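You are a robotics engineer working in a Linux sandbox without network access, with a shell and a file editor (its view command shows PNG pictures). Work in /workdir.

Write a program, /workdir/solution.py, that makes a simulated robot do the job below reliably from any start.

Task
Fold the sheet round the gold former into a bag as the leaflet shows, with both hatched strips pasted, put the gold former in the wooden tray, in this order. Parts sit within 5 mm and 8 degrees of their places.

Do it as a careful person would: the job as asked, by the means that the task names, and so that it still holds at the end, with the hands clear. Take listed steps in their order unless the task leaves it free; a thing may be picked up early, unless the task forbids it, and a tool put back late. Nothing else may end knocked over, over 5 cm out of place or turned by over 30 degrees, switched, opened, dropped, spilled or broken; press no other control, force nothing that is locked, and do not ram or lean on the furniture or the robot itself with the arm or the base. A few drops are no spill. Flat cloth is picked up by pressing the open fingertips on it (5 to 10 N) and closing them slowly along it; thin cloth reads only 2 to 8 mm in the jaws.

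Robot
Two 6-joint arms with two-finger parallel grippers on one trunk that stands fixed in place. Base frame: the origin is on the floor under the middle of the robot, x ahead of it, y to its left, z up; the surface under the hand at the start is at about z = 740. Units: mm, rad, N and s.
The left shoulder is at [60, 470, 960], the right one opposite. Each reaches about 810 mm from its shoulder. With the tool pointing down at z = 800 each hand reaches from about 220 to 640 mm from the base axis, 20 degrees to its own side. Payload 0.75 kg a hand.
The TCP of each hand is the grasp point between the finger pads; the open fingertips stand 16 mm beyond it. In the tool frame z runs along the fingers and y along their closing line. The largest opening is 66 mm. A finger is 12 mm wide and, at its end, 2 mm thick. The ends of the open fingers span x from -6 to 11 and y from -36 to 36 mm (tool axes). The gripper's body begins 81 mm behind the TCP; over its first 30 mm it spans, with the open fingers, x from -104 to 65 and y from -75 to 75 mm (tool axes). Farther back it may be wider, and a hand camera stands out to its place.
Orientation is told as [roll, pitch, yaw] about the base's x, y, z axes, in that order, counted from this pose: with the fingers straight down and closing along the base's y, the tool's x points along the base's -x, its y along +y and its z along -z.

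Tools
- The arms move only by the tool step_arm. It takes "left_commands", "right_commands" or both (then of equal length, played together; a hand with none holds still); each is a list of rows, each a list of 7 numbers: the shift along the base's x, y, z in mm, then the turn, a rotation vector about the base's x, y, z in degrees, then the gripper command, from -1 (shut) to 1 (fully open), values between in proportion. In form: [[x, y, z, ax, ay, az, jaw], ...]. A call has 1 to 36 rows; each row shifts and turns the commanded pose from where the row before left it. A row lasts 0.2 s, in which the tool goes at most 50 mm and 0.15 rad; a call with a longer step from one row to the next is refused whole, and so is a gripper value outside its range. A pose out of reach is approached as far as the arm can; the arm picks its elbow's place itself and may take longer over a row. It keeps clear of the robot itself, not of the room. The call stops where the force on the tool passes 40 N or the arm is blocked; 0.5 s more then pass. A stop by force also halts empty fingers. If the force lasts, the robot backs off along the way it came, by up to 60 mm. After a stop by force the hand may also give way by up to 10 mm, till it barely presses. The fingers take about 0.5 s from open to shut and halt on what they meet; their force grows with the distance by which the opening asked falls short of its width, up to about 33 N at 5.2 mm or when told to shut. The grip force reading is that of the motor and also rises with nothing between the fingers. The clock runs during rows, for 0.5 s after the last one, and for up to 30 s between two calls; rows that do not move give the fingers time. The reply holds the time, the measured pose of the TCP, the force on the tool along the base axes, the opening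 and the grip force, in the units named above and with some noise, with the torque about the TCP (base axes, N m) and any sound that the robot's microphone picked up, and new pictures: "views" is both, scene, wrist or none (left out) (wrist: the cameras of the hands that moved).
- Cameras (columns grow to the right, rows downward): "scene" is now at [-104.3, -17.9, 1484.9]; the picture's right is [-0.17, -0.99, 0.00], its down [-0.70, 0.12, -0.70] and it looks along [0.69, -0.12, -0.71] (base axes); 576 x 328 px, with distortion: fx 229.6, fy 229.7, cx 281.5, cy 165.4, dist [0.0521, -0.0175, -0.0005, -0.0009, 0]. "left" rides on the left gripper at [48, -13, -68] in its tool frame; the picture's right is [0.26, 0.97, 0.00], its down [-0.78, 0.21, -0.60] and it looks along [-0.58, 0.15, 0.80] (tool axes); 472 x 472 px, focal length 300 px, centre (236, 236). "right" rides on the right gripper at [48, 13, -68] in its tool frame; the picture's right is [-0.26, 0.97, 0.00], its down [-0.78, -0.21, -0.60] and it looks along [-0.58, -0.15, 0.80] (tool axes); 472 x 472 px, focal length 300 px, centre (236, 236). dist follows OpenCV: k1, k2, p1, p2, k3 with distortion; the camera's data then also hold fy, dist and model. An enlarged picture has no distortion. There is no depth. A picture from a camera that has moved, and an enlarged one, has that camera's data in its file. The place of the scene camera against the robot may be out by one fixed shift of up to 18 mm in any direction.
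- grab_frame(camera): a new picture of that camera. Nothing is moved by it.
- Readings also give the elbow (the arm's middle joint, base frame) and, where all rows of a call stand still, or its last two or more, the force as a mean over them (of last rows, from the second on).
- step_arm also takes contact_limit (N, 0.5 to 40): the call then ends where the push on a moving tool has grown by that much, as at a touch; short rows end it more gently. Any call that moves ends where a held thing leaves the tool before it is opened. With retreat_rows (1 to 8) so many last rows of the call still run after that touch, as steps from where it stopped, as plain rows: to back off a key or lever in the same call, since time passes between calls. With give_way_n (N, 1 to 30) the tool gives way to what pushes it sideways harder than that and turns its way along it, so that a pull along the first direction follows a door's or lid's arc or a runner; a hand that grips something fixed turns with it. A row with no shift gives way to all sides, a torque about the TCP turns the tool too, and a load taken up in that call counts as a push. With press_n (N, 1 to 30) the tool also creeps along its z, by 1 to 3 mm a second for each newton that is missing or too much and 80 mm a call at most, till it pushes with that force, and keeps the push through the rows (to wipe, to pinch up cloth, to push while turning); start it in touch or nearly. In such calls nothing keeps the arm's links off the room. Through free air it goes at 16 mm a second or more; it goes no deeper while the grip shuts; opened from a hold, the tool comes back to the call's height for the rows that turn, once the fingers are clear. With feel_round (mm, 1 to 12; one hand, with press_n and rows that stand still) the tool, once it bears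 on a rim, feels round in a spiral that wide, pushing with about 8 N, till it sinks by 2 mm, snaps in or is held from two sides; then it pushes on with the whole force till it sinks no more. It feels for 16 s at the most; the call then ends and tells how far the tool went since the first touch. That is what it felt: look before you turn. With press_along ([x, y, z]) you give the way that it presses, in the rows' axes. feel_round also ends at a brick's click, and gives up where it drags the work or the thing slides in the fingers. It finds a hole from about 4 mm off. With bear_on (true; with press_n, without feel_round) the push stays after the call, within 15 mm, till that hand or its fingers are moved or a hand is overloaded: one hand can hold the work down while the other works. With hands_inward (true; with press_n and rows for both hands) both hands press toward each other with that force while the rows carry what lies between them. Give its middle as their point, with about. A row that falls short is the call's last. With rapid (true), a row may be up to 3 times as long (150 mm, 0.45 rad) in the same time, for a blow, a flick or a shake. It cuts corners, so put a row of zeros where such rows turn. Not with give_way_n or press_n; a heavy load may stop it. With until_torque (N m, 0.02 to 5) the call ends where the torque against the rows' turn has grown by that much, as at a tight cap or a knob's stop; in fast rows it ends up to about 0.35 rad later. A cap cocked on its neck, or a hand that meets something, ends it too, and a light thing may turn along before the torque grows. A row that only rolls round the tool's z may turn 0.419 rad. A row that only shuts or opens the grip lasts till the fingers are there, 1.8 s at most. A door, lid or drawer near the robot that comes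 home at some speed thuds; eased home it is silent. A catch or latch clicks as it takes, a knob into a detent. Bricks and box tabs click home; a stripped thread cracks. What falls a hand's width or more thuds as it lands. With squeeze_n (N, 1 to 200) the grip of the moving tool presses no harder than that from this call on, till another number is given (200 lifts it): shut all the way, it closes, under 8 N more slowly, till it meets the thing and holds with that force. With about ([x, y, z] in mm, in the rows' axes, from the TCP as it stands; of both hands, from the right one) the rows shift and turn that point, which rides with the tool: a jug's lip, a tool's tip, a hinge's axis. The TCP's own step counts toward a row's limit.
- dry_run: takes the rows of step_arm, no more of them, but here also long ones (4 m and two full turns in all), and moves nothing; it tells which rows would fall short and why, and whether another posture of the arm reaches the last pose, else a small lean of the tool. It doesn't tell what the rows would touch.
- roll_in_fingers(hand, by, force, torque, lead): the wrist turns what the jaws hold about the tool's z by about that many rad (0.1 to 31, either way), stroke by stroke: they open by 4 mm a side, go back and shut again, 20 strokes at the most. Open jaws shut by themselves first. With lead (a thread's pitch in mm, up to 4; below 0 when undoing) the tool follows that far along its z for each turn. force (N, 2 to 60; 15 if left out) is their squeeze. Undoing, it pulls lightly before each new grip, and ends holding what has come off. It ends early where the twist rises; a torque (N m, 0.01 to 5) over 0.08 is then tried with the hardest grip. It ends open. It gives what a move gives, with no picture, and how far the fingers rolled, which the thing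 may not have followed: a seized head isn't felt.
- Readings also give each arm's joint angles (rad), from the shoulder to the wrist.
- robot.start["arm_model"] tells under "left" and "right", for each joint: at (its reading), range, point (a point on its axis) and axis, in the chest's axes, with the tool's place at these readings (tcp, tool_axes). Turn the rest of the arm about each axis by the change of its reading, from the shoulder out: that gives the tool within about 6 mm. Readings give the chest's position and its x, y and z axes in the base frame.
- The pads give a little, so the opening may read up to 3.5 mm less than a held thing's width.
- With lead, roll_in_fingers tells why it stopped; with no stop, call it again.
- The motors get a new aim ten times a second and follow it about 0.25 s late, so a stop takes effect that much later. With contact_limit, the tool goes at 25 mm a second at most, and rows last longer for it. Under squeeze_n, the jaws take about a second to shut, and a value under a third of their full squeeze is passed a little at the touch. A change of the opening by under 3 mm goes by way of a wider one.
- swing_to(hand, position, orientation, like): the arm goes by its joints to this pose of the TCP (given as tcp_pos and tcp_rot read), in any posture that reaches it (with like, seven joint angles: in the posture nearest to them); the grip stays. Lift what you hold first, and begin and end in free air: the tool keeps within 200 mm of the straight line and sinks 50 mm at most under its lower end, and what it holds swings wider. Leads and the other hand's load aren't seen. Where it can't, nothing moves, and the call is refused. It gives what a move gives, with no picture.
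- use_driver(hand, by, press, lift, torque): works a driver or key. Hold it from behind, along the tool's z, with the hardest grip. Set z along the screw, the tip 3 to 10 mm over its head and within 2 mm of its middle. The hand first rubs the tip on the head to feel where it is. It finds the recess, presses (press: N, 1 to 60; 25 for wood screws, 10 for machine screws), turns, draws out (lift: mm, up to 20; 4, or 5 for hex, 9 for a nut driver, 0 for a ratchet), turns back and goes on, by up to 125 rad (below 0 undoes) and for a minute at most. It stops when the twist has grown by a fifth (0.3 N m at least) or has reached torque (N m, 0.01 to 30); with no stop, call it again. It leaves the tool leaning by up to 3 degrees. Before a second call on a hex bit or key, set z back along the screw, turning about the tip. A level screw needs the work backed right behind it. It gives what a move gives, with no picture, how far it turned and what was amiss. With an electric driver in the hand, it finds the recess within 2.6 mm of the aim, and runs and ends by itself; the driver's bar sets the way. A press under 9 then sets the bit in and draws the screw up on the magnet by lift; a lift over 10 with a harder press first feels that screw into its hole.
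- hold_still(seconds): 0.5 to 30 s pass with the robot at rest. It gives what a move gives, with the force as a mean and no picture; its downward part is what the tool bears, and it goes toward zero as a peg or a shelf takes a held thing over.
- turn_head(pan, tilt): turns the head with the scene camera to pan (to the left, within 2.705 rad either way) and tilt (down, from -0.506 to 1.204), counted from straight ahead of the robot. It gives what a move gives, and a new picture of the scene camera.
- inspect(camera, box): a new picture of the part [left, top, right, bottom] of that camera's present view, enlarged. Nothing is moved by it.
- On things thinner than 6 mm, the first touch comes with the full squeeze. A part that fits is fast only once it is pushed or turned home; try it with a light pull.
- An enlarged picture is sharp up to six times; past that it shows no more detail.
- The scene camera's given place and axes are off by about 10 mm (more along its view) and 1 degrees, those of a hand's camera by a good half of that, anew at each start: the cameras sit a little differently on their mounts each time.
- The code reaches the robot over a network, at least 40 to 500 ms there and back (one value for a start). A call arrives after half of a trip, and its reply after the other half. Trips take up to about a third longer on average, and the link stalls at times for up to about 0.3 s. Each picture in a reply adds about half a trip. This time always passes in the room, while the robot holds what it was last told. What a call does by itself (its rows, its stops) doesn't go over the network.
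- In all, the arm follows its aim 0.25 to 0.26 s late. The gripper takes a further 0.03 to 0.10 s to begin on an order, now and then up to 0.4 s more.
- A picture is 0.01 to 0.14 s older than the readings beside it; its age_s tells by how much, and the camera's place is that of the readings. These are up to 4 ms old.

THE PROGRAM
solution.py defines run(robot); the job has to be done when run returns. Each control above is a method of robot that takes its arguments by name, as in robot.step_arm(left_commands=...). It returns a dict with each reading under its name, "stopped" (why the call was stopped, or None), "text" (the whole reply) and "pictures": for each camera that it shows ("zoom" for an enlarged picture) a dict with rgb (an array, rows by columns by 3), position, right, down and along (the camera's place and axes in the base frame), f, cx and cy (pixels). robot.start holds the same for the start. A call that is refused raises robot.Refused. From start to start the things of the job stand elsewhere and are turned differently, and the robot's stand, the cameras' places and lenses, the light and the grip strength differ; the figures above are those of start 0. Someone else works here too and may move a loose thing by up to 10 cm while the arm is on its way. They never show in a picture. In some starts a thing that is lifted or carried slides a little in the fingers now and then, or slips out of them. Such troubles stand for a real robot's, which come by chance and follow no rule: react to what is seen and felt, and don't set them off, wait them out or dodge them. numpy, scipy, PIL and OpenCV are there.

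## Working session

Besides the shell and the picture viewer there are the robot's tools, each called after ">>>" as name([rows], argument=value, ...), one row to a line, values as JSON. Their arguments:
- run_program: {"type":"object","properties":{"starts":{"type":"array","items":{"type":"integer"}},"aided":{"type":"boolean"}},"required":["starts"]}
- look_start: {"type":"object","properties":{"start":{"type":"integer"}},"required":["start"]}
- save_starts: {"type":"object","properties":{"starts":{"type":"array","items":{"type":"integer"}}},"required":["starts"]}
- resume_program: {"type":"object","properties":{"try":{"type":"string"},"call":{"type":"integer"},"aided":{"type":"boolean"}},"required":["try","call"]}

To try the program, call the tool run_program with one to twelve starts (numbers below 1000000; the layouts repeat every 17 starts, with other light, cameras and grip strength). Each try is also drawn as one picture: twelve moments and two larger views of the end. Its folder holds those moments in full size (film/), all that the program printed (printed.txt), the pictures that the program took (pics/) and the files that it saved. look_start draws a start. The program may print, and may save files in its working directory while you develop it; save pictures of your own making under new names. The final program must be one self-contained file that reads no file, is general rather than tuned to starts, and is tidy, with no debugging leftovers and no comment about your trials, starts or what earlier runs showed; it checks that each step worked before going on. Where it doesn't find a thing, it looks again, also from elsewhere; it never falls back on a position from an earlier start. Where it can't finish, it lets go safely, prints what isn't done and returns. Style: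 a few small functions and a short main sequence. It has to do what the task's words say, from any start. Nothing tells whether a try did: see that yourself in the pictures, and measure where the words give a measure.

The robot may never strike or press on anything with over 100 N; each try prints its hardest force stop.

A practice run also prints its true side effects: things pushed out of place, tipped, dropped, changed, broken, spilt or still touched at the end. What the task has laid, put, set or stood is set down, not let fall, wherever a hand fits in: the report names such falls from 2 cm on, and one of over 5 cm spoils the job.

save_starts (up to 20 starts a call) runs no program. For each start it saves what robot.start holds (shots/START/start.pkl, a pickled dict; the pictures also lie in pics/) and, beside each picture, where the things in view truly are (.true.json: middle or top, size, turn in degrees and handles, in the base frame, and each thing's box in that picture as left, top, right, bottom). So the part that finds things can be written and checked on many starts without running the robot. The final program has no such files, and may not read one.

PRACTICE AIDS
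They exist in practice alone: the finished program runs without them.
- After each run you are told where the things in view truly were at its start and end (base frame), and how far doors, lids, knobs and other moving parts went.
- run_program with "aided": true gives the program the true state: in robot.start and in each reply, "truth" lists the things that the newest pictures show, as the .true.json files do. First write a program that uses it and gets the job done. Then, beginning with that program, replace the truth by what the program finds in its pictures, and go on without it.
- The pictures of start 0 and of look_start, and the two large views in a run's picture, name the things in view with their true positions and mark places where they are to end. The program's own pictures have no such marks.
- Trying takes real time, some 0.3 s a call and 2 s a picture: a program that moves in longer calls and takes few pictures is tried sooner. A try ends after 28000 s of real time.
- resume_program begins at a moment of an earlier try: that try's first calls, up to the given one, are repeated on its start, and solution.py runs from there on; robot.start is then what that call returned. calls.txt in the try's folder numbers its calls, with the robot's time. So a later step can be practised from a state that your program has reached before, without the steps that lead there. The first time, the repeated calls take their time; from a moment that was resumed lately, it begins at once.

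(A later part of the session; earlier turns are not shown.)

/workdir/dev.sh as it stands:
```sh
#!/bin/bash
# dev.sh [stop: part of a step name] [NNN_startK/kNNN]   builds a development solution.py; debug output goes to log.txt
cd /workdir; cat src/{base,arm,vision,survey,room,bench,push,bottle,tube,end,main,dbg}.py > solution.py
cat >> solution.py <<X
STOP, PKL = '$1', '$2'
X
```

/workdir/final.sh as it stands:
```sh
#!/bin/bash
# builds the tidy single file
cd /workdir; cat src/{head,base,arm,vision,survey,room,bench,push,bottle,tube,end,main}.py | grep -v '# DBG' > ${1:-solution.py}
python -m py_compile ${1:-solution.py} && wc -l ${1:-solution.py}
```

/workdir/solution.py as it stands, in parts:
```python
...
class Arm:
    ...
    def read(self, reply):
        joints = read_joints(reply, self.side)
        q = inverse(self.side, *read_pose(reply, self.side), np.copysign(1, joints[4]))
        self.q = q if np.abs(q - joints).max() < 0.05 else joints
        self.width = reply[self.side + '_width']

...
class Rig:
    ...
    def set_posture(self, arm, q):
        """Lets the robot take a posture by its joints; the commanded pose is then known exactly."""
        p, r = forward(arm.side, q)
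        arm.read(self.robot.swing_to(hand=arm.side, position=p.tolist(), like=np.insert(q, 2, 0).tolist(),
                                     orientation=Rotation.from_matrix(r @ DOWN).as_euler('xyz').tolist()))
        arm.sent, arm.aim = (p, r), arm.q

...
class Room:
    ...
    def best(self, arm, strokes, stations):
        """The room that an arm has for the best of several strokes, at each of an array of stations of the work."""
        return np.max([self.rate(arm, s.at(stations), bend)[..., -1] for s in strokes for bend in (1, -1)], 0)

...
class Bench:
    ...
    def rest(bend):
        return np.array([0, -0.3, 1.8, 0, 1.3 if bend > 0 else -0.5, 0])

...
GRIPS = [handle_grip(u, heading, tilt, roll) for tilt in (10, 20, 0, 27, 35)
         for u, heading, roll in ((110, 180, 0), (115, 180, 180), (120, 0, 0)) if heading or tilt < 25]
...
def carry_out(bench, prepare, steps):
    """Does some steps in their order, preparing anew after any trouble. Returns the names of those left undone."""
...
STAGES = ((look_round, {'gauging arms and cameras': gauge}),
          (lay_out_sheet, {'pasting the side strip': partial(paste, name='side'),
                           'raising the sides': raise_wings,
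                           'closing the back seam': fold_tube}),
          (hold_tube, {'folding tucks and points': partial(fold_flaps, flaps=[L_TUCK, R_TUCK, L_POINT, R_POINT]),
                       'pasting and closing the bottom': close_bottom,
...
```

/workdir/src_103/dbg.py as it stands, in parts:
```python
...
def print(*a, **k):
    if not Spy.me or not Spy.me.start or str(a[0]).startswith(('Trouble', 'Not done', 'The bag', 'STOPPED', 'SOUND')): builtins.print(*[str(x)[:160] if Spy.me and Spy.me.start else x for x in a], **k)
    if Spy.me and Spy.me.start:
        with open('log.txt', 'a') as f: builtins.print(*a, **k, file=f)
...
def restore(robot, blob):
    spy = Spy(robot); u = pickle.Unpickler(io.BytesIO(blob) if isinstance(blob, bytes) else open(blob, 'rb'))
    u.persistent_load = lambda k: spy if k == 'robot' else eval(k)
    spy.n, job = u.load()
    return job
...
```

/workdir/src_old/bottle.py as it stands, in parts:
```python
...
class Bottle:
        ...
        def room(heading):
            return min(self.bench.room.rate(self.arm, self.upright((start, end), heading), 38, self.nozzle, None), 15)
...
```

```bash
cd /workdir && ./dev.sh '' '' && cat >> solution.py <<'X'
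def run(robot):
    b = restore(robot, '/workdir/runs/105_start245/k337.pkl'); b.robot.n = 330
    for a in b.arms:
        a.read(b.robot.hold_still(seconds=0.5)); a.jaw = a.width; a.push = np.zeros(3)
        b.rig.set_posture(a, b.rest(a.q[4]))
    try:
        builtins.print(carry_out(b, *STAGES[-1]))
    except Exception: builtins.print(traceback.format_exc()[-900:])
X
```

```text
(no output)
```

>>> resume_program(try="104_start245", call=330, aided=true)

```text
start 245: the program ran to its end; ended at 938 s after 61 calls; force stops 0; side effects: none; picture: runs/106_start245/film.png
truly, at the start (base frame, mm): white scored sheet middle [419.0, 119.0, 740.0], turned -147.0 degrees; gold former middle [437.0, 91.0, 765.0], turned -147.0 degrees; tray top [532.0, -175.0, 745.0], turned -90.0 degrees; white scored sheet right back flap middle [310.0, 49.0, 760.0], turned to 6.4 degrees (shut 90.0, open 0.0); white scored sheet right side flap middle [356.0, 78.0, 746.0], turned to 11.4 degrees (shut 90.0, open 0.0); white scored sheet right point flap middle [260.0, 132.0, 759.0], turned to -0.0 degrees (shut 90.0, open 0.0); wooden tray middle [532.0, -175.0, 750.0], turned -90.0 degrees; white scored sheet right tuck flap middle [306.0, 157.0, 746.0], turned to -0.0 degrees (shut 90.0, open 0.0); white scored sheet bottom flap middle [364.0, 206.0, 748.0], turned to 19.9 degrees (shut 90.0, open 0.0); white scored sheet left tuck flap middle [432.0, 237.0, 745.0], turned to -0.0 degrees (shut 90.0, open 0.0); white scored sheet left side flap middle [482.0, 158.0, 745.0], turned to 11.4 degrees (shut 90.0, open 0.0); white scored sheet left point flap middle [474.0, 268.0, 759.0], turned to -0.0 degrees (shut 90.0, open 0.0); white scored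 sheet left back flap middle [527.0, 187.0, 760.0], turned to 6.4 degrees (shut 90.0, open 0.0); paste bottle middle [480.0, 430.0, 821.0], turned -90.0 degrees
truly, at the end (base frame, mm): white scored sheet middle [408.0, 269.0, 740.0], turned -170.0 degrees; gold former middle [534.0, -174.0, 769.0], turned 90.0 degrees; paste bottle middle [480.0, 431.0, 821.0], turned -90.0 degrees; white scored sheet left point flap middle [415.0, 351.0, 774.0], turned to 90.1 degrees (shut 90.0, open 0.0); white scored sheet right point flap middle [374.0, 344.0, 776.0], turned to 90.1 degrees (shut 90.0, open 0.0); white scored sheet left tuck flap middle [430.0, 352.0, 765.0], turned to 89.3 degrees (shut 90.0, open 0.0); white scored sheet bottom flap middle [394.0, 349.0, 763.0], turned to 90.5 degrees (shut 90.0, open 0.0); white scored sheet right tuck flap middle [359.0, 340.0, 766.0], turned to 89.3 degrees (shut 90.0, open 0.0); white scored sheet left back flap middle [427.0, 271.0, 790.0], turned to 90.2 degrees (shut 90.0, open 0.0); white scored sheet right back flap middle [390.0, 264.0, 791.0], turned to 89.9 degrees (shut 90.0, open 0.0); white scored sheet left side flap middle [457.0, 276.0, 766.0], turned to 90.6 degrees (shut 90.0, open 0.0); white scored sheet right side flap middle [359.0, 259.0, 766.0], turned to 91.0 degrees (shut 90.0, open 0.0)
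truly, parts that move: white scored sheet right back flap turns from 90 (shut) to 0 (open) degrees: 6.4 at the start, 4.4 to 90.1 on the way, 89.9 at the end; white scored sheet right side flap turns from 90 (shut) to 0 (open) degrees: 11.4 at the start, 7.7 to 91.1 on the way, 91 at the end; white scored sheet right point flap turns from 90 (shut) to 0 (open) degrees: -0 at the start, -0 to 90.5 on the way, 90.1 at the end; white scored sheet right tuck flap turns from 90 (shut) to 0 (open) degrees: -0 at the start, -0 to 89.8 on the way, 89.3 at the end; white scored sheet bottom flap turns from 90 (shut) to 0 (open) degrees: 19.9 at the start, 16.4 to 90.5 on the way, 90.5 at the end; white scored sheet left tuck flap turns from 90 (shut) to 0 (open) degrees: -0 at the start, -0 to 89.9 on the way, 89.3 at the end; white scored sheet left side flap turns from 90 (shut) to 0 (open) degrees: 11.4 at the start, 11.4 to 91.7 on the way, 90.6 at the end; white scored sheet left point flap turns from 90 (shut) to 0 (open) degrees: -0 at the start, -0 to 90.6 on the way, 90.1 at the end
[]
```

```bash
cd /workdir && cut -c1-230 runs/106_start245/log.txt | head -70; ./final.sh; python unused.py solution.py; awk 'length>120' solution.py; diff solution.py final_E.py
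```

```text
   search tray 0.96 [ 529.9 -175.7    0. ] fit 1.0 104 [ 530.  -174.6    0.3]
   search work 0.93 [524.3  62.  -80. ] fit 1.0 103 [526.7  63.8 -81. ]
   stations 20.0 14 1997 [1.3]
   plan 3 [527.2  48.2 -87. ] [27.9 12.   6.   8. ]
   confirm 1.0 103 [0.1 0.1 0. ]
   pushed by left to [451.6  15.1 -33. ]
   tray amiss 0.005972076507142281
   search work 0.92 [457.9  14.8 -35. ] fit 0.99 99 [457.7  16.2 -36.1]
   stations 20.0 13.6 2020 [-99.]
   plan 2 [ 529.1   79.6 -132.1] [81.6 10.   3.  11. ]
   confirm 0.75 58 [ 0.5  0.4 -0.5]
   pushed by left to [ 569.6   58.9 -102.1]
   tray amiss 0.01869636564172921
   search work 0.92 [565.2  52.2 -95. ] fit 1.0 92 [568.6  53.7 -98.6]
   stations 20.0 13.2 2323 [16.4]
== fetch_former t=881 91 90 91 90 89 89 90 90 90 | sheet [-188.9 -190.9    0. ] 19 t0 | former [-0.   2.5 -1. ] -0 t0   (358)
   carry 6.5 right [568.6  53.7 -98.6] [ 563.7 -174.4  180.3] [17.4 10.1 10.1 10.1 10.1 10.1 10.1 10.1 10.1 10.1 10.1 10.1 10.1 10.1 10.1 10.1 10.1 10.1 10.1 10.1 10.1 10.1] 
 [[ 33.   33.   31.9  32.1  32.4  32.7  33.2  33.8  34.5  35.2  36.   36.9  37.8  38.8  39.7  40.7  41.6  42.4  43.2  43.9  44.5  43. ]
 [ 58.3  62.5  57.   52.7  49.1  46.   43.4  41.   39.   37.2  35.6  34.3  33.1  32.2  31.4  30.8  30.3  30.   29.9  29.8  29.9  34.2]
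 [ 45.1  45.9  51.6  60.4  67.5  73.6  78.9  83.5  87.6  91.1  94.2  96.8  99.1 101.  102.5 103.7 104.5 105.1 105.4 105.5 105.3 102.6]
 [ 25.7  27.   32.9  33.2  33.2  32.9  31.9  30.2  27.4  23.1  17.    8.7  -1.6 -12.6 -22.8 -31.1 -37.1 -41.2 -43.8 -45.2 -45.8 -37.5]
 [ 59.9  55.3  53.   47.1  41.8  37.1  32.7  28.7  25.1  21.9  19.2  17.2  16.1  15.8  16.6  18.   20.   22.3  24.9  27.5  30.3  29.2]
 [-49.3 -51.6 -56.2 -54.2 -51.4 -47.9 -43.6 -38.4 -31.9 -23.8 -13.6  -1.2  13.2  28.5  43.   55.6  66.   74.5  81.4  87.1  91.9  83.9]]
   confirm 1.0 86 [ 0.1  0.  -0. ]
   confirm 1.0 88 [0.  0.  0.2]
   hang 4 0 14350 24 (5, 23.0) [550.8 -57.1 794.7] [ 31.8  57.4  52.2  32.9  52.8 -56.6] [-4.5 -2.4 -3.1]
   hang 4 0 14065 45 (5, 44.0) [551.5 -54.3 815. ] [ 31.9  55.8  51.4  32.3  54.5 -55.4] [ 0.3  1.  -1.9]
   hang 4 0 13774 44 (5, 42.0) [529.1 -83.2 813.8] [ 32.7  44.7  73.3  31.4  38.7 -46.3] [ 1.8  1.1 -3.8]
   hang 0 2 14215 49 (5, 44.0) [ 509.  -105.1  815.7] [ 34.5  37.5  87.1  25.7  26.7 -29.9] [ 2.6  1.3 -2.8]
   hang 0 2 13155 47 (5, 43.0) [ 488.5 -126.   814. ] [37.  32.7 96.6  8.4 19.1 -0.6] [-1.9 -0.1 -3.1]
   hang 0 2 11668 49 (5, 44.0) [ 474.3 -145.5  815.4] [ 39.5  29.5 102.5 -19.7  18.1  39.8] [ 1.6  0.4 -2.5]
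   hang 0 2 8311 50 (5, 45.0) [ 463.3 -159.5  816.4] [ 42.5  28.2 104.7 -38.5  24.1  71.6] [ 3.8  2.7 -3.5]
   hang 0 2 4963 47 (4, 42.0) [ 453.7 -175.   813.3] [ 44.6  28.3 105.  -43.4  31.8  89.1] [ 1.6  1.9 -3.5]
   tray amiss 0.0
   confirm 0.51 46 [5.2 1.  0.2]
== putting the former in the tray t=933 91 90 91 90 89 89 90 90 90 | sheet [-188.9 -190.9    0. ] 19 t0 | former [196.6  -0.2   4. ] -81 t0   (388)
2019 solution.py
def run 2012
undefined []
822c822
< HOLDER_INSET, FREE_BEHIND = 220.0, 155.0  # how much table there is before the holder, and clear of things behind it
---
> HOLDER_INSET = 220.0  # how far the holder stands behind the table's front edge
950c950
<         self.model, self.work = WORK, FLAT.copy()
---
>         self.work = FLAT.copy()
1070,1071c1070
<         wrapped = self.model is WORK and self.work[R_BACK] > 1
<         fit = self.search('work', self.model, self.work, rough=wrapped_former() if wrapped else FORMER)
---
>         fit = self.search('sheet', WORK, self.work, rough=wrapped_former() if self.work[R_BACK] > 1 else FORMER)
1240c1239
<     bench.confirm(bench.model, bench.work)
---
>     bench.confirm(WORK, bench.work)
1912,1922d1910
< def fetch_former(bench):
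<     """Finds the bare former, and pushes it nearer if the right hand would hardly get at its handle."""
<     room, bench.model = bench.room, FORMER
<     bench.find_tray()
<     bench.find_work()
<     room.back = max(room.back, room.holder[X] + FREE_BEHIND, FORMER.corners(bench.work)[:, X].max())
<     need = partial(room.best, bench.right, GRIPS)
<     if need(bench.work[None, :3])[0] < 3:
<         arrange(bench, TUBE_PUSHES, [need], np.r_[-134:-45:8])
< 
< 
1925c1913
<     tray, former = bench.room.tray, bench.work[:3]
---
>     tray, former = bench.room.tray, bench.search('former', FORMER, bench.work[:3]).state
2009c1997
<           (fetch_former, {'putting the former in the tray': put_former_in_tray}))
---
>           (Bench.find_tray, {'putting the former in the tray': put_former_in_tray}))
```

View /workdir/runs/106_start245/film.png

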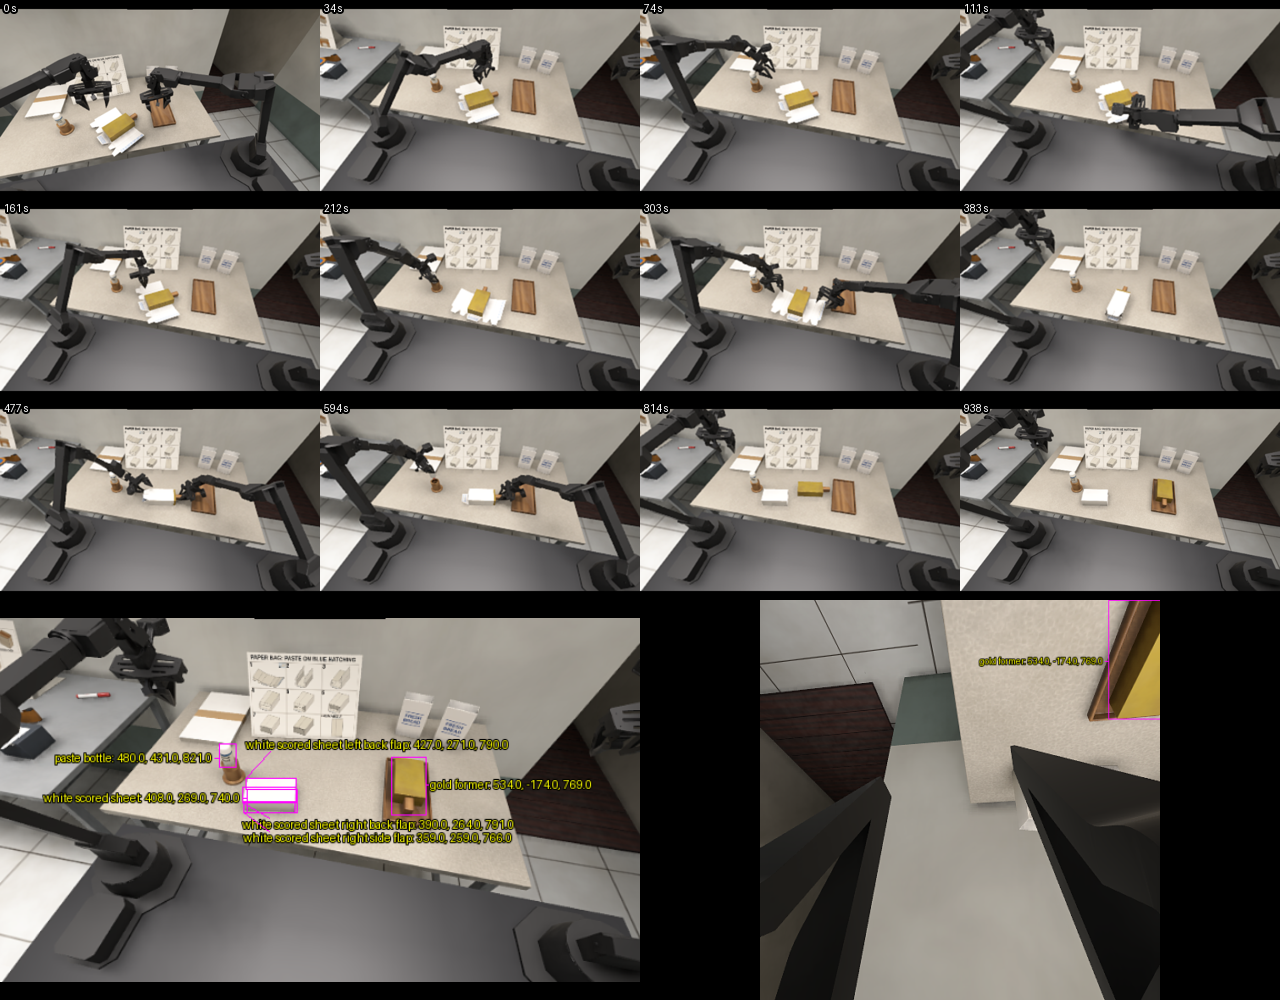

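```bash
cd /workdir && cp solution.py final_F.py && cp -r src src_106 && cat > t9.py <<'X'
import glob,re
for f in 'base arm vision survey room bench push bottle tube end main dbg'.split(): exec(compile(''.join(l if '# DBG' not in l else '\n' for l in open(f'src/{f}.py')),f'src/{f}.py','exec'))
print=builtins.print
class Fk: start={}; Refused=KeyError
out=[]
for d in sorted(glob.glob('runs/*'))[-130:]:
    for p in sorted(glob.glob(d+'/k*.pkl'))[-3:]:
        try: b=restore(Fk(),p)
        except Exception as e: continue
        if getattr(b,'done',[''])[-1].startswith('taking'):
            for a in b.arms: a.errors=np.r_[a.errors,np.zeros(18-len(a.errors))]
            out.append(f"{d[5:]}:{b.room.best(b.right,GRIPS,b.work[None,:3])[0]:.0f}")
print(' '.join(out))
X
timeout 60 python t9.py
```

```text
058_start13:22 058_start4:2 061_start21:24 061_start28:19 061_start33:20 062_start20:37 062_start22:25 062_start23:24 062_start34:38 064_start24:45 065_start25:40 065_start27:45 065_start29:44 065_start31:38 076_start106:28 076_start109:27 076_start111:48 076_start113:22 078_start205:34 078_start208:22 083_start210:36 083_start212:34 083_start213:36 083_start214:40 083_start215:23 084_start209:26 084_start216:39 084_start217:20 084_start219:35 084_start220:20 086_start220:17 087_start217:21 089_start213:37 095_start1045:26 095_start1068:36 095_start229:36 095_start230:38 099_start1043:32 105_start245:31
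```

>>> run_program(starts=[251,252,253,254,255,256,257,258,259,260,261,262])

```text
start 251: the program ran to its end; ended at 907 s after 349 calls; force stops 0; side effects: none; picture: runs/107_start251/film.png
truly, at the start (base frame, mm): white scored sheet middle [439.0, 254.0, 740.0], turned 119.0 degrees; gold former middle [409.0, 238.0, 765.0], turned 119.0 degrees; tray top [399.0, -35.0, 745.0], turned -98.0 degrees; paste bottle middle [380.0, 530.0, 821.0], turned -90.0 degrees; wooden tray middle [399.0, -35.0, 750.0], turned -98.0 degrees; white scored sheet right back flap middle [375.0, 367.0, 760.0], turned to 6.4 degrees (shut 90.0, open 0.0); white scored sheet right point flap middle [461.0, 412.0, 759.0], turned to -0.0 degrees (shut 90.0, open 0.0); white scored sheet right side flap middle [401.0, 320.0, 746.0], turned to 11.4 degrees (shut 90.0, open 0.0); white scored sheet right tuck flap middle [483.0, 365.0, 746.0], turned to -0.0 degrees (shut 90.0, open 0.0); white scored sheet left back flap middle [499.0, 142.0, 760.0], turned to 6.4 degrees (shut 90.0, open 0.0); white scored sheet bottom flap middle [528.0, 304.0, 748.0], turned to 19.9 degrees (shut 90.0, open 0.0); white scored sheet left side flap middle [473.0, 188.0, 745.0], turned to 11.4 degrees (shut 90.0, open 0.0); white scored sheet left tuck flap middle [555.0, 234.0, 745.0], turned to -0.0 degrees (shut 90.0, open 0.0); white scored sheet left point flap middle [583.0, 190.0, 759.0], turned to -0.0 degrees (shut 90.0, open 0.0); leaflet middle [728.0, 348.0, 873.0], turned -88.0 degrees
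truly, at the end (base frame, mm): white scored sheet middle [416.0, 377.0, 740.0], turned 175.0 degrees; gold former middle [399.0, -38.0, 769.0], turned 82.0 degrees; paste bottle middle [381.0, 531.0, 821.0], turned -91.0 degrees; white scored sheet right back flap middle [397.0, 377.0, 792.0], turned to 89.4 degrees (shut 90.0, open 0.0); white scored sheet right point flap middle [402.0, 458.0, 776.0], turned to 90.1 degrees (shut 90.0, open 0.0); white scored sheet left back flap middle [434.0, 374.0, 790.0], turned to 89.9 degrees (shut 90.0, open 0.0); white scored sheet left point flap middle [444.0, 455.0, 774.0], turned to 90.1 degrees (shut 90.0, open 0.0); white scored sheet right tuck flap middle [387.0, 459.0, 766.0], turned to 89.3 degrees (shut 90.0, open 0.0); white scored sheet bottom flap middle [423.0, 458.0, 763.0], turned to 90.5 degrees (shut 90.0, open 0.0); white scored sheet left tuck flap middle [459.0, 452.0, 765.0], turned to 89.3 degrees (shut 90.0, open 0.0); white scored sheet right side flap middle [366.0, 380.0, 766.0], turned to 90.7 degrees (shut 90.0, open 0.0); white scored sheet left side flap middle [465.0, 371.0, 766.0], turned to 90.9 degrees (shut 90.0, open 0.0); leaflet middle [728.0, 348.0, 873.0], turned -88.0 degrees
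truly, parts that move: white scored sheet right back flap turns from 90 (shut) to 0 (open) degrees: 6.4 at the start, 5.9 to 89.6 on the way, 89.4 at the end; white scored sheet right point flap turns from 90 (shut) to 0 (open) degrees: -0 at the start, -0 to 90.6 on the way, 90.1 at the end; white scored sheet right side flap turns from 90 (shut) to 0 (open) degrees: 11.4 at the start, 10.5 to 90.9 on the way, 90.7 at the end; white scored sheet right tuck flap turns from 90 (shut) to 0 (open) degrees: -0 at the start, -0 to 89.8 on the way, 89.3 at the end; white scored sheet left back flap turns from 90 (shut) to 0 (open) degrees: 6.4 at the start, 6.4 to 90 on the way, 89.9 at the end; white scored sheet bottom flap turns from 90 (shut) to 0 (open) degrees: 19.9 at the start, 17.1 to 90.5 on the way, 90.5 at the end; white scored sheet left side flap turns from 90 (shut) to 0 (open) degrees: 11.4 at the start, 11.4 to 91.1 on the way, 90.9 at the end; white scored sheet left tuck flap turns from 90 (shut) to 0 (open) degrees: -0 at the start, -0 to 89.9 on the way, 89.3 at the end
The bag is folded and pasted, and the former lies in the tray.

start 252: the program ran to its end; ended at 769 s after 337 calls; force stops 0; side effects: none; picture: runs/107_start252/film.png
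truly, at the start (base frame, mm): white scored sheet middle [437.0, 225.0, 740.0], turned 78.0 degrees; gold former middle [404.0, 233.0, 765.0], turned 78.0 degrees; tray top [435.0, -137.0, 745.0], turned -74.0 degrees; paste bottle middle [380.0, 480.0, 821.0], turned -90.0 degrees; white scored sheet right back flap middle [464.0, 352.0, 760.0], turned to 6.4 degrees (shut 90.0, open 0.0); white scored sheet right side flap middle [452.0, 299.0, 746.0], turned to 11.4 degrees (shut 90.0, open 0.0); white scored sheet left back flap middle [409.0, 101.0, 760.0], turned to 6.4 degrees (shut 90.0, open 0.0); white scored sheet right point flap middle [558.0, 329.0, 759.0], turned to -0.0 degrees (shut 90.0, open 0.0); white scored sheet right tuck flap middle [543.0, 279.0, 746.0], turned to -0.0 degrees (shut 90.0, open 0.0); wooden tray middle [435.0, -137.0, 750.0], turned -74.0 degrees; white scored sheet left side flap middle [420.0, 153.0, 745.0], turned to 11.4 degrees (shut 90.0, open 0.0); white scored sheet bottom flap middle [537.0, 203.0, 748.0], turned to 19.9 degrees (shut 90.0, open 0.0); white scored sheet left point flap middle [503.0, 82.0, 759.0], turned to -0.0 degrees (shut 90.0, open 0.0); white scored sheet left tuck flap middle [511.0, 133.0, 745.0], turned to -0.0 degrees (shut 90.0, open 0.0); leaflet middle [701.0, 257.0, 873.0], turned -77.0 degrees
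truly, at the end (base frame, mm): white scored sheet middle [399.0, 256.0, 740.0], turned 166.0 degrees; gold former middle [436.0, -138.0, 769.0], turned 106.0 degrees; tray top [435.0, -137.0, 745.0], turned -74.0 degrees; paste bottle middle [381.0, 480.0, 821.0], turned -90.0 degrees; white scored sheet right point flap middle [397.0, 339.0, 776.0], turned to 90.0 degrees (shut 90.0, open 0.0); white scored sheet left point flap middle [438.0, 329.0, 774.0], turned to 90.0 degrees (shut 90.0, open 0.0); white scored sheet right tuck flap middle [382.0, 341.0, 766.0], turned to 89.2 degrees (shut 90.0, open 0.0); white scored sheet bottom flap middle [418.0, 335.0, 763.0], turned to 90.5 degrees (shut 90.0, open 0.0); white scored sheet left tuck flap middle [452.0, 324.0, 765.0], turned to 89.2 degrees (shut 90.0, open 0.0); white scored sheet right back flap middle [380.0, 259.0, 792.0], turned to 90.0 degrees (shut 90.0, open 0.0); white scored sheet left back flap middle [417.0, 251.0, 790.0], turned to 89.3 degrees (shut 90.0, open 0.0); white scored sheet right side flap middle [350.0, 266.0, 766.0], turned to 90.2 degrees (shut 90.0, open 0.0); white scored sheet left side flap middle [447.0, 243.0, 766.0], turned to 91.5 degrees (shut 90.0, open 0.0)
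truly, parts that move: white scored sheet right back flap turns from 90 (shut) to 0 (open) degrees: 6.4 at the start, 5.9 to 90.2 on the way, 90 at the end; white scored sheet right side flap turns from 90 (shut) to 0 (open) degrees: 11.4 at the start, 10.5 to 91.2 on the way, 90.2 at the end; white scored sheet left back flap turns from 90 (shut) to 0 (open) degrees: 6.4 at the start, 6.4 to 90.4 on the way, 89.3 at the end; white scored sheet right point flap turns from 90 (shut) to 0 (open) degrees: -0 at the start, -0 to 90.5 on the way, 90 at the end; white scored sheet right tuck flap turns from 90 (shut) to 0 (open) degrees: -0 at the start, -0 to 89.8 on the way, 89.2 at the end; white scored sheet left side flap turns from 90 (shut) to 0 (open) degrees: 11.4 at the start, 11.4 to 91.7 on the way, 91.5 at the end; white scored sheet bottom flap turns from 90 (shut) to 0 (open) degrees: 19.9 at the start, 16.3 to 90.5 on the way, 90.5 at the end; white scored sheet left point flap turns from 90 (shut) to 0 (open) degrees: -0 at the start, -0 to 90.5 on the way, 90 at the end
The bag is folded and pasted, and the former lies in the tray.

start 253: the program ran to its end; ended at 740 s after 321 calls; force stops 0; side effects: none; picture: runs/107_start253/film.png
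truly, at the start (base frame, mm): white scored sheet middle [380.0, 83.0, 740.0], turned -27.0 degrees; gold former middle [395.0, 113.0, 765.0], turned -27.0 degrees; tray top [490.0, -237.0, 745.0], turned -79.0 degrees; white scored sheet right point flap middle [449.0, -60.0, 759.0], turned to -0.0 degrees (shut 90.0, open 0.0); white scored sheet left back flap middle [267.0, 143.0, 760.0], turned to 6.4 degrees (shut 90.0, open 0.0); white scored sheet bottom flap middle [333.0, -8.0, 748.0], turned to 19.9 degrees (shut 90.0, open 0.0); white scored sheet right tuck flap middle [405.0, -33.0, 746.0], turned to -0.0 degrees (shut 90.0, open 0.0); white scored sheet left side flap middle [314.0, 119.0, 745.0], turned to 11.4 degrees (shut 90.0, open 0.0); paste bottle middle [430.0, 380.0, 821.0], turned -90.0 degrees; white scored sheet left point flap middle [224.0, 56.0, 759.0], turned to -0.0 degrees (shut 90.0, open 0.0); white scored sheet left tuck flap middle [272.0, 36.0, 745.0], turned to -0.0 degrees (shut 90.0, open 0.0); wooden tray middle [490.0, -237.0, 750.0], turned -79.0 degrees; white scored sheet right back flap middle [495.0, 25.0, 760.0], turned to 6.4 degrees (shut 90.0, open 0.0); white scored sheet right side flap middle [447.0, 50.0, 746.0], turned to 11.4 degrees (shut 90.0, open 0.0)
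truly, at the end (base frame, mm): white scored sheet middle [399.0, 215.0, 740.0], turned 176.0 degrees; gold former middle [493.0, -235.0, 769.0], turned 101.0 degrees; paste bottle middle [432.0, 379.0, 821.0], turned -88.0 degrees; white scored sheet right point flap middle [383.0, 296.0, 776.0], turned to 90.1 degrees (shut 90.0, open 0.0); white scored sheet left point flap middle [425.0, 293.0, 774.0], turned to 90.0 degrees (shut 90.0, open 0.0); white scored sheet right tuck flap middle [369.0, 296.0, 766.0], turned to 89.3 degrees (shut 90.0, open 0.0); white scored sheet bottom flap middle [405.0, 296.0, 763.0], turned to 90.5 degrees (shut 90.0, open 0.0); white scored sheet left tuck flap middle [441.0, 291.0, 765.0], turned to 89.2 degrees (shut 90.0, open 0.0); white scored sheet right back flap middle [379.0, 216.0, 792.0], turned to 90.0 degrees (shut 90.0, open 0.0); white scored sheet left back flap middle [417.0, 213.0, 790.0], turned to 89.1 degrees (shut 90.0, open 0.0); white scored sheet right side flap middle [349.0, 217.0, 766.0], turned to 90.0 degrees (shut 90.0, open 0.0); wooden tray middle [490.0, -237.0, 750.0], turned -79.0 degrees
truly, parts that move: white scored sheet right point flap turns from 90 (shut) to 0 (open) degrees: -0 at the start, -0 to 90.6 on the way, 90.1 at the end; white scored sheet left back flap turns from 90 (shut) to 0 (open) degrees: 6.4 at the start, 6.4 to 89.2 on the way, 89.1 at the end; white scored sheet bottom flap turns from 90 (shut) to 0 (open) degrees: 19.9 at the start, 12.9 to 90.5 on the way, 90.5 at the end; white scored sheet right tuck flap turns from 90 (shut) to 0 (open) degrees: -0 at the start, -0 to 89.8 on the way, 89.3 at the end; white scored sheet left side flap turns from 90 (shut)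 to 0 (open) degrees: 11.4 at the start, 11.4 to 91.7 on the way, 91.6 at the end; white scored sheet left point flap turns from 90 (shut) to 0 (open) degrees: -0 at the start, -0 to 90.6 on the way, 90 at the end; white scored sheet left tuck flap turns from 90 (shut) to 0 (open) degrees: -0 at the start, -0 to 89.9 on the way, 89.2 at the end; white scored sheet right back flap turns from 90 (shut) to 0 (open) degrees: 6.4 at the start, 5.5 to 90 on the way, 90 at the end
The bag is folded and pasted, and the former lies in the tray.

start 254: the program ran to its end; ended at 399 s after 133 calls; force stops 0; side effects: none; picture: runs/107_start254/film.png
truly, at the start (base frame, mm): white scored sheet middle [377.0, 256.0, 740.0], turned -1.0 degrees; gold former middle [377.0, 290.0, 765.0], turned -1.0 degrees; tray top [358.0, -157.0, 745.0], turned -63.0 degrees; paste bottle middle [380.0, 480.0, 821.0], turned -90.0 degrees; white scored sheet left side flap middle [303.0, 258.0, 745.0], turned to 11.4 degrees (shut 90.0, open 0.0); white scored sheet left back flap middle [249.0, 259.0, 760.0], turned to 6.4 degrees (shut 90.0, open 0.0); white scored sheet right side flap middle [452.0, 257.0, 746.0], turned to 11.4 degrees (shut 90.0, open 0.0); white scored sheet right back flap middle [506.0, 256.0, 760.0], turned to 6.4 degrees (shut 90.0, open 0.0); white scored sheet bottom flap middle [376.0, 154.0, 748.0], turned to 19.9 degrees (shut 90.0, open 0.0); white scored sheet left tuck flap middle [302.0, 165.0, 745.0], turned to -0.0 degrees (shut 90.0, open 0.0); white scored sheet left point flap middle [250.0, 162.0, 759.0], turned to -0.0 degrees (shut 90.0, open 0.0); wooden tray middle [358.0, -157.0, 750.0], turned -63.0 degrees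; white scored sheet right tuck flap middle [451.0, 163.0, 746.0], turned to -0.0 degrees (shut 90.0, open 0.0); white scored sheet right point flap middle [504.0, 159.0, 759.0], turned to -0.0 degrees (shut 90.0, open 0.0); leaflet middle [675.0, 254.0, 873.0], turned -85.0 degrees
truly, at the end (base frame, mm): white scored sheet middle [377.0, 256.0, 740.0], turned -1.0 degrees; gold former middle [377.0, 290.0, 765.0], turned -1.0 degrees; tray top [358.0, -157.0, 745.0], turned -63.0 degrees; paste bottle middle [380.0, 480.0, 821.0], turned -90.0 degrees; white scored sheet right back flap middle [506.0, 256.0, 760.0], turned to 6.4 degrees (shut 90.0, open 0.0); white scored sheet right side flap middle [452.0, 257.0, 746.0], turned to 11.4 degrees (shut 90.0, open 0.0); white scored sheet left side flap middle [303.0, 258.0, 745.0], turned to 11.4 degrees (shut 90.0, open 0.0); white scored sheet left back flap middle [249.0, 259.0, 760.0], turned to 6.4 degrees (shut 90.0, open 0.0); leaflet middle [675.0, 254.0, 873.0], turned -85.0 degrees
truly, parts that move: white scored sheet left side flap turns from 90 (shut) to 0 (open) degrees: 11.4 at the start, 11.4 to 11.4 on the way, 11.4 at the end; white scored sheet left back flap turns from 90 (shut) to 0 (open) degrees: 6.4 at the start, 6.4 to 6.4 on the way, 6.4 at the end; white scored sheet right side flap turns from 90 (shut) to 0 (open) degrees: 11.4 at the start, 11.4 to 11.4 on the way, 11.4 at the end; white scored sheet right back flap turns from 90 (shut) to 0 (open) degrees: 6.4 at the start, 6.4 to 6.4 on the way, 6.4 at the end; white scored sheet bottom flap turns from 90 (shut) to 0 (open) degrees: 19.9 at the start, 19.9 to 19.9 on the way, 19.9 at the end; white scored sheet left tuck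 flap turns from 90 (shut) to 0 (open) degrees: -0 at the start, -0 to -0 on the way, -0 at the end; white scored sheet left point flap turns from 90 (shut) to 0 (open) degrees: -0 at the start, -0 to -0 on the way, -0 at the end; white scored sheet right tuck flap turns from 90 (shut) to 0 (open) degrees: -0 at the start, -0 to -0 on the way, -0 at the end
Trouble while gauging arms and cameras: the left camera does not make out the sheet
Trouble while gauging arms and cameras: the left camera does not make out the sheet
Trouble while gauging arms and cameras: the left camera does not make out the sheet
Trouble while gauging arms and cameras: the left camera does not make out the sheet
Not done: gauging arms and cameras, pasting the side strip, raising the sides, closing the back seam, folding tucks and points, pasting and closing the bottom, taking the bag off the former, putting the former in the tray

start 255: the program ran to its end; ended at 841 s after 322 calls; force stops 0; side effects: none; picture: runs/107_start255/film.png
truly, at the start (base frame, mm): white scored sheet middle [352.0, 237.0, 740.0], turned -88.0 degrees; gold former middle [386.0, 238.0, 765.0], turned -88.0 degrees; tray top [466.0, -188.0, 745.0], turned -100.0 degrees; paste bottle middle [430.0, 430.0, 821.0], turned -90.0 degrees; white scored sheet left back flap middle [348.0, 365.0, 760.0], turned to 6.4 degrees (shut 90.0, open 0.0); white scored sheet right back flap middle [358.0, 108.0, 760.0], turned to 6.4 degrees (shut 90.0, open 0.0); white scored sheet left side flap middle [351.0, 311.0, 745.0], turned to 11.4 degrees (shut 90.0, open 0.0); white scored sheet left point flap middle [251.0, 359.0, 759.0], turned to -0.0 degrees (shut 90.0, open 0.0); white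 scored sheet left tuck flap middle [257.0, 307.0, 745.0], turned to -0.0 degrees (shut 90.0, open 0.0); white scored sheet right point flap middle [262.0, 106.0, 759.0], turned to -0.0 degrees (shut 90.0, open 0.0); wooden tray middle [466.0, -188.0, 750.0], turned -100.0 degrees; white scored sheet bottom flap middle [250.0, 233.0, 748.0], turned to 19.9 degrees (shut 90.0, open 0.0); white scored sheet right side flap middle [357.0, 162.0, 746.0], turned to 11.4 degrees (shut 90.0, open 0.0); white scored sheet right tuck flap middle [263.0, 158.0, 746.0], turned to -0.0 degrees (shut 90.0, open 0.0)
truly, at the end (base frame, mm): white scored sheet middle [356.0, 269.0, 740.0], turned -171.0 degrees; gold former middle [469.0, -188.0, 769.0], turned 80.0 degrees; tray top [466.0, -188.0, 745.0], turned -100.0 degrees; paste bottle middle [429.0, 431.0, 821.0], turned -88.0 degrees; white scored sheet left point flap middle [364.0, 351.0, 774.0], turned to 90.1 degrees (shut 90.0, open 0.0); white scored sheet left tuck flap middle [379.0, 352.0, 765.0], turned to 89.3 degrees (shut 90.0, open 0.0); white scored sheet right point flap middle [322.0, 344.0, 776.0], turned to 90.1 degrees (shut 90.0, open 0.0); white scored sheet bottom flap middle [344.0, 349.0, 763.0], turned to 90.5 degrees (shut 90.0, open 0.0); white scored sheet right tuck flap middle [308.0, 341.0, 766.0], turned to 89.3 degrees (shut 90.0, open 0.0); white scored sheet left back flap middle [374.0, 270.0, 790.0], turned to 89.5 degrees (shut 90.0, open 0.0); white scored sheet right back flap middle [337.0, 265.0, 791.0], turned to 90.5 degrees (shut 90.0, open 0.0); white scored sheet right side flap middle [307.0, 260.0, 766.0], turned to 90.4 degrees (shut 90.0, open 0.0)
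truly, parts that move: white scored sheet left back flap turns from 90 (shut) to 0 (open) degrees: 6.4 at the start, 6.4 to 89.5 on the way, 89.5 at the end; white scored sheet right back flap turns from 90 (shut) to 0 (open) degrees: 6.4 at the start, 5.2 to 90.9 on the way, 90.5 at the end; white scored sheet left side flap turns from 90 (shut) to 0 (open) degrees: 11.4 at the start, 11.4 to 91.7 on the way, 91.3 at the end; white scored sheet left point flap turns from 90 (shut) to 0 (open) degrees: -0 at the start, -0 to 90.6 on the way, 90.1 at the end; white scored sheet left tuck flap turns from 90 (shut) to 0 (open) degrees: -0 at the start, -0 to 89.9 on the way, 89.3 at the end; white scored sheet right point flap turns from 90 (shut) to 0 (open) degrees: -0 at the start, -0 to 90.6 on the way, 90.1 at the end; white scored sheet bottom flap turns from 90 (shut) to 0 (open) degrees: 19.9 at the start, 16.5 to 90.5 on the way, 90.5 at the end; white scored sheet right side flap turns from 90 (shut) to 0 (open) degrees: 11.4 at the start, 9.4 to 90.4 on the way, 90.4 at the end
The bag is folded and pasted, and the former lies in the tray.

start 256: the program ran to its end; ended at 756 s after 334 calls; force stops 0; side effects: none; picture: runs/107_start256/film.png
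truly, at the start (base frame, mm): white scored sheet middle [397.0, 165.0, 740.0], turned -63.0 degrees; gold former middle [427.0, 180.0, 765.0], turned -63.0 degrees; tray top [438.0, -116.0, 745.0], turned -68.0 degrees; paste bottle middle [430.0, 430.0, 821.0], turned -90.0 degrees; white scored sheet left back flap middle [340.0, 279.0, 760.0], turned to 6.4 degrees (shut 90.0, open 0.0); white scored sheet left side flap middle [364.0, 232.0, 745.0], turned to 11.4 degrees (shut 90.0, open 0.0); white scored sheet left point flap middle [254.0, 234.0, 759.0], turned to -0.0 degrees (shut 90.0, open 0.0); white scored sheet left tuck flap middle [281.0, 190.0, 745.0], turned to -0.0 degrees (shut 90.0, open 0.0); white scored sheet bottom flap middle [305.0, 118.0, 748.0], turned to 19.9 degrees (shut 90.0, open 0.0); white scored sheet right side flap middle [432.0, 98.0, 746.0], turned to 11.4 degrees (shut 90.0, open 0.0); white scored sheet right point flap middle [369.0, 8.0, 759.0], turned to -0.0 degrees (shut 90.0, open 0.0); white scored sheet right tuck flap middle [349.0, 56.0, 746.0], turned to -0.0 degrees (shut 90.0, open 0.0); white scored sheet right back flap middle [456.0, 50.0, 760.0], turned to 6.4 degrees (shut 90.0, open 0.0); wooden tray middle [438.0, -116.0, 750.0], turned -68.0 degrees; leaflet middle [738.0, 136.0, 873.0], turned -89.0 degrees
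truly, at the end (base frame, mm): white scored sheet middle [332.0, 277.0, 740.0], turned -176.0 degrees; gold former middle [438.0, -115.0, 769.0], turned 113.0 degrees; paste bottle middle [431.0, 429.0, 821.0], turned -89.0 degrees; white scored sheet left point flap middle [347.0, 358.0, 774.0], turned to 89.5 degrees (shut 90.0, open 0.0); white scored sheet left tuck flap middle [363.0, 358.0, 765.0], turned to 89.0 degrees (shut 90.0, open 0.0); white scored sheet right point flap middle [305.0, 355.0, 776.0], turned to 89.5 degrees (shut 90.0, open 0.0); white scored sheet bottom flap middle [326.0, 358.0, 763.0], turned to 90.4 degrees (shut 90.0, open 0.0); white scored sheet left back flap middle [351.0, 277.0, 790.0], turned to 89.9 degrees (shut 90.0, open 0.0); white scored sheet right tuck flap middle [290.0, 353.0, 766.0], turned to 89.0 degrees (shut 90.0, open 0.0); white scored sheet right back flap middle [313.0, 274.0, 791.0], turned to 90.1 degrees (shut 90.0, open 0.0); white scored sheet right side flap middle [282.0, 272.0, 766.0], turned to 90.8 degrees (shut 90.0, open 0.0)
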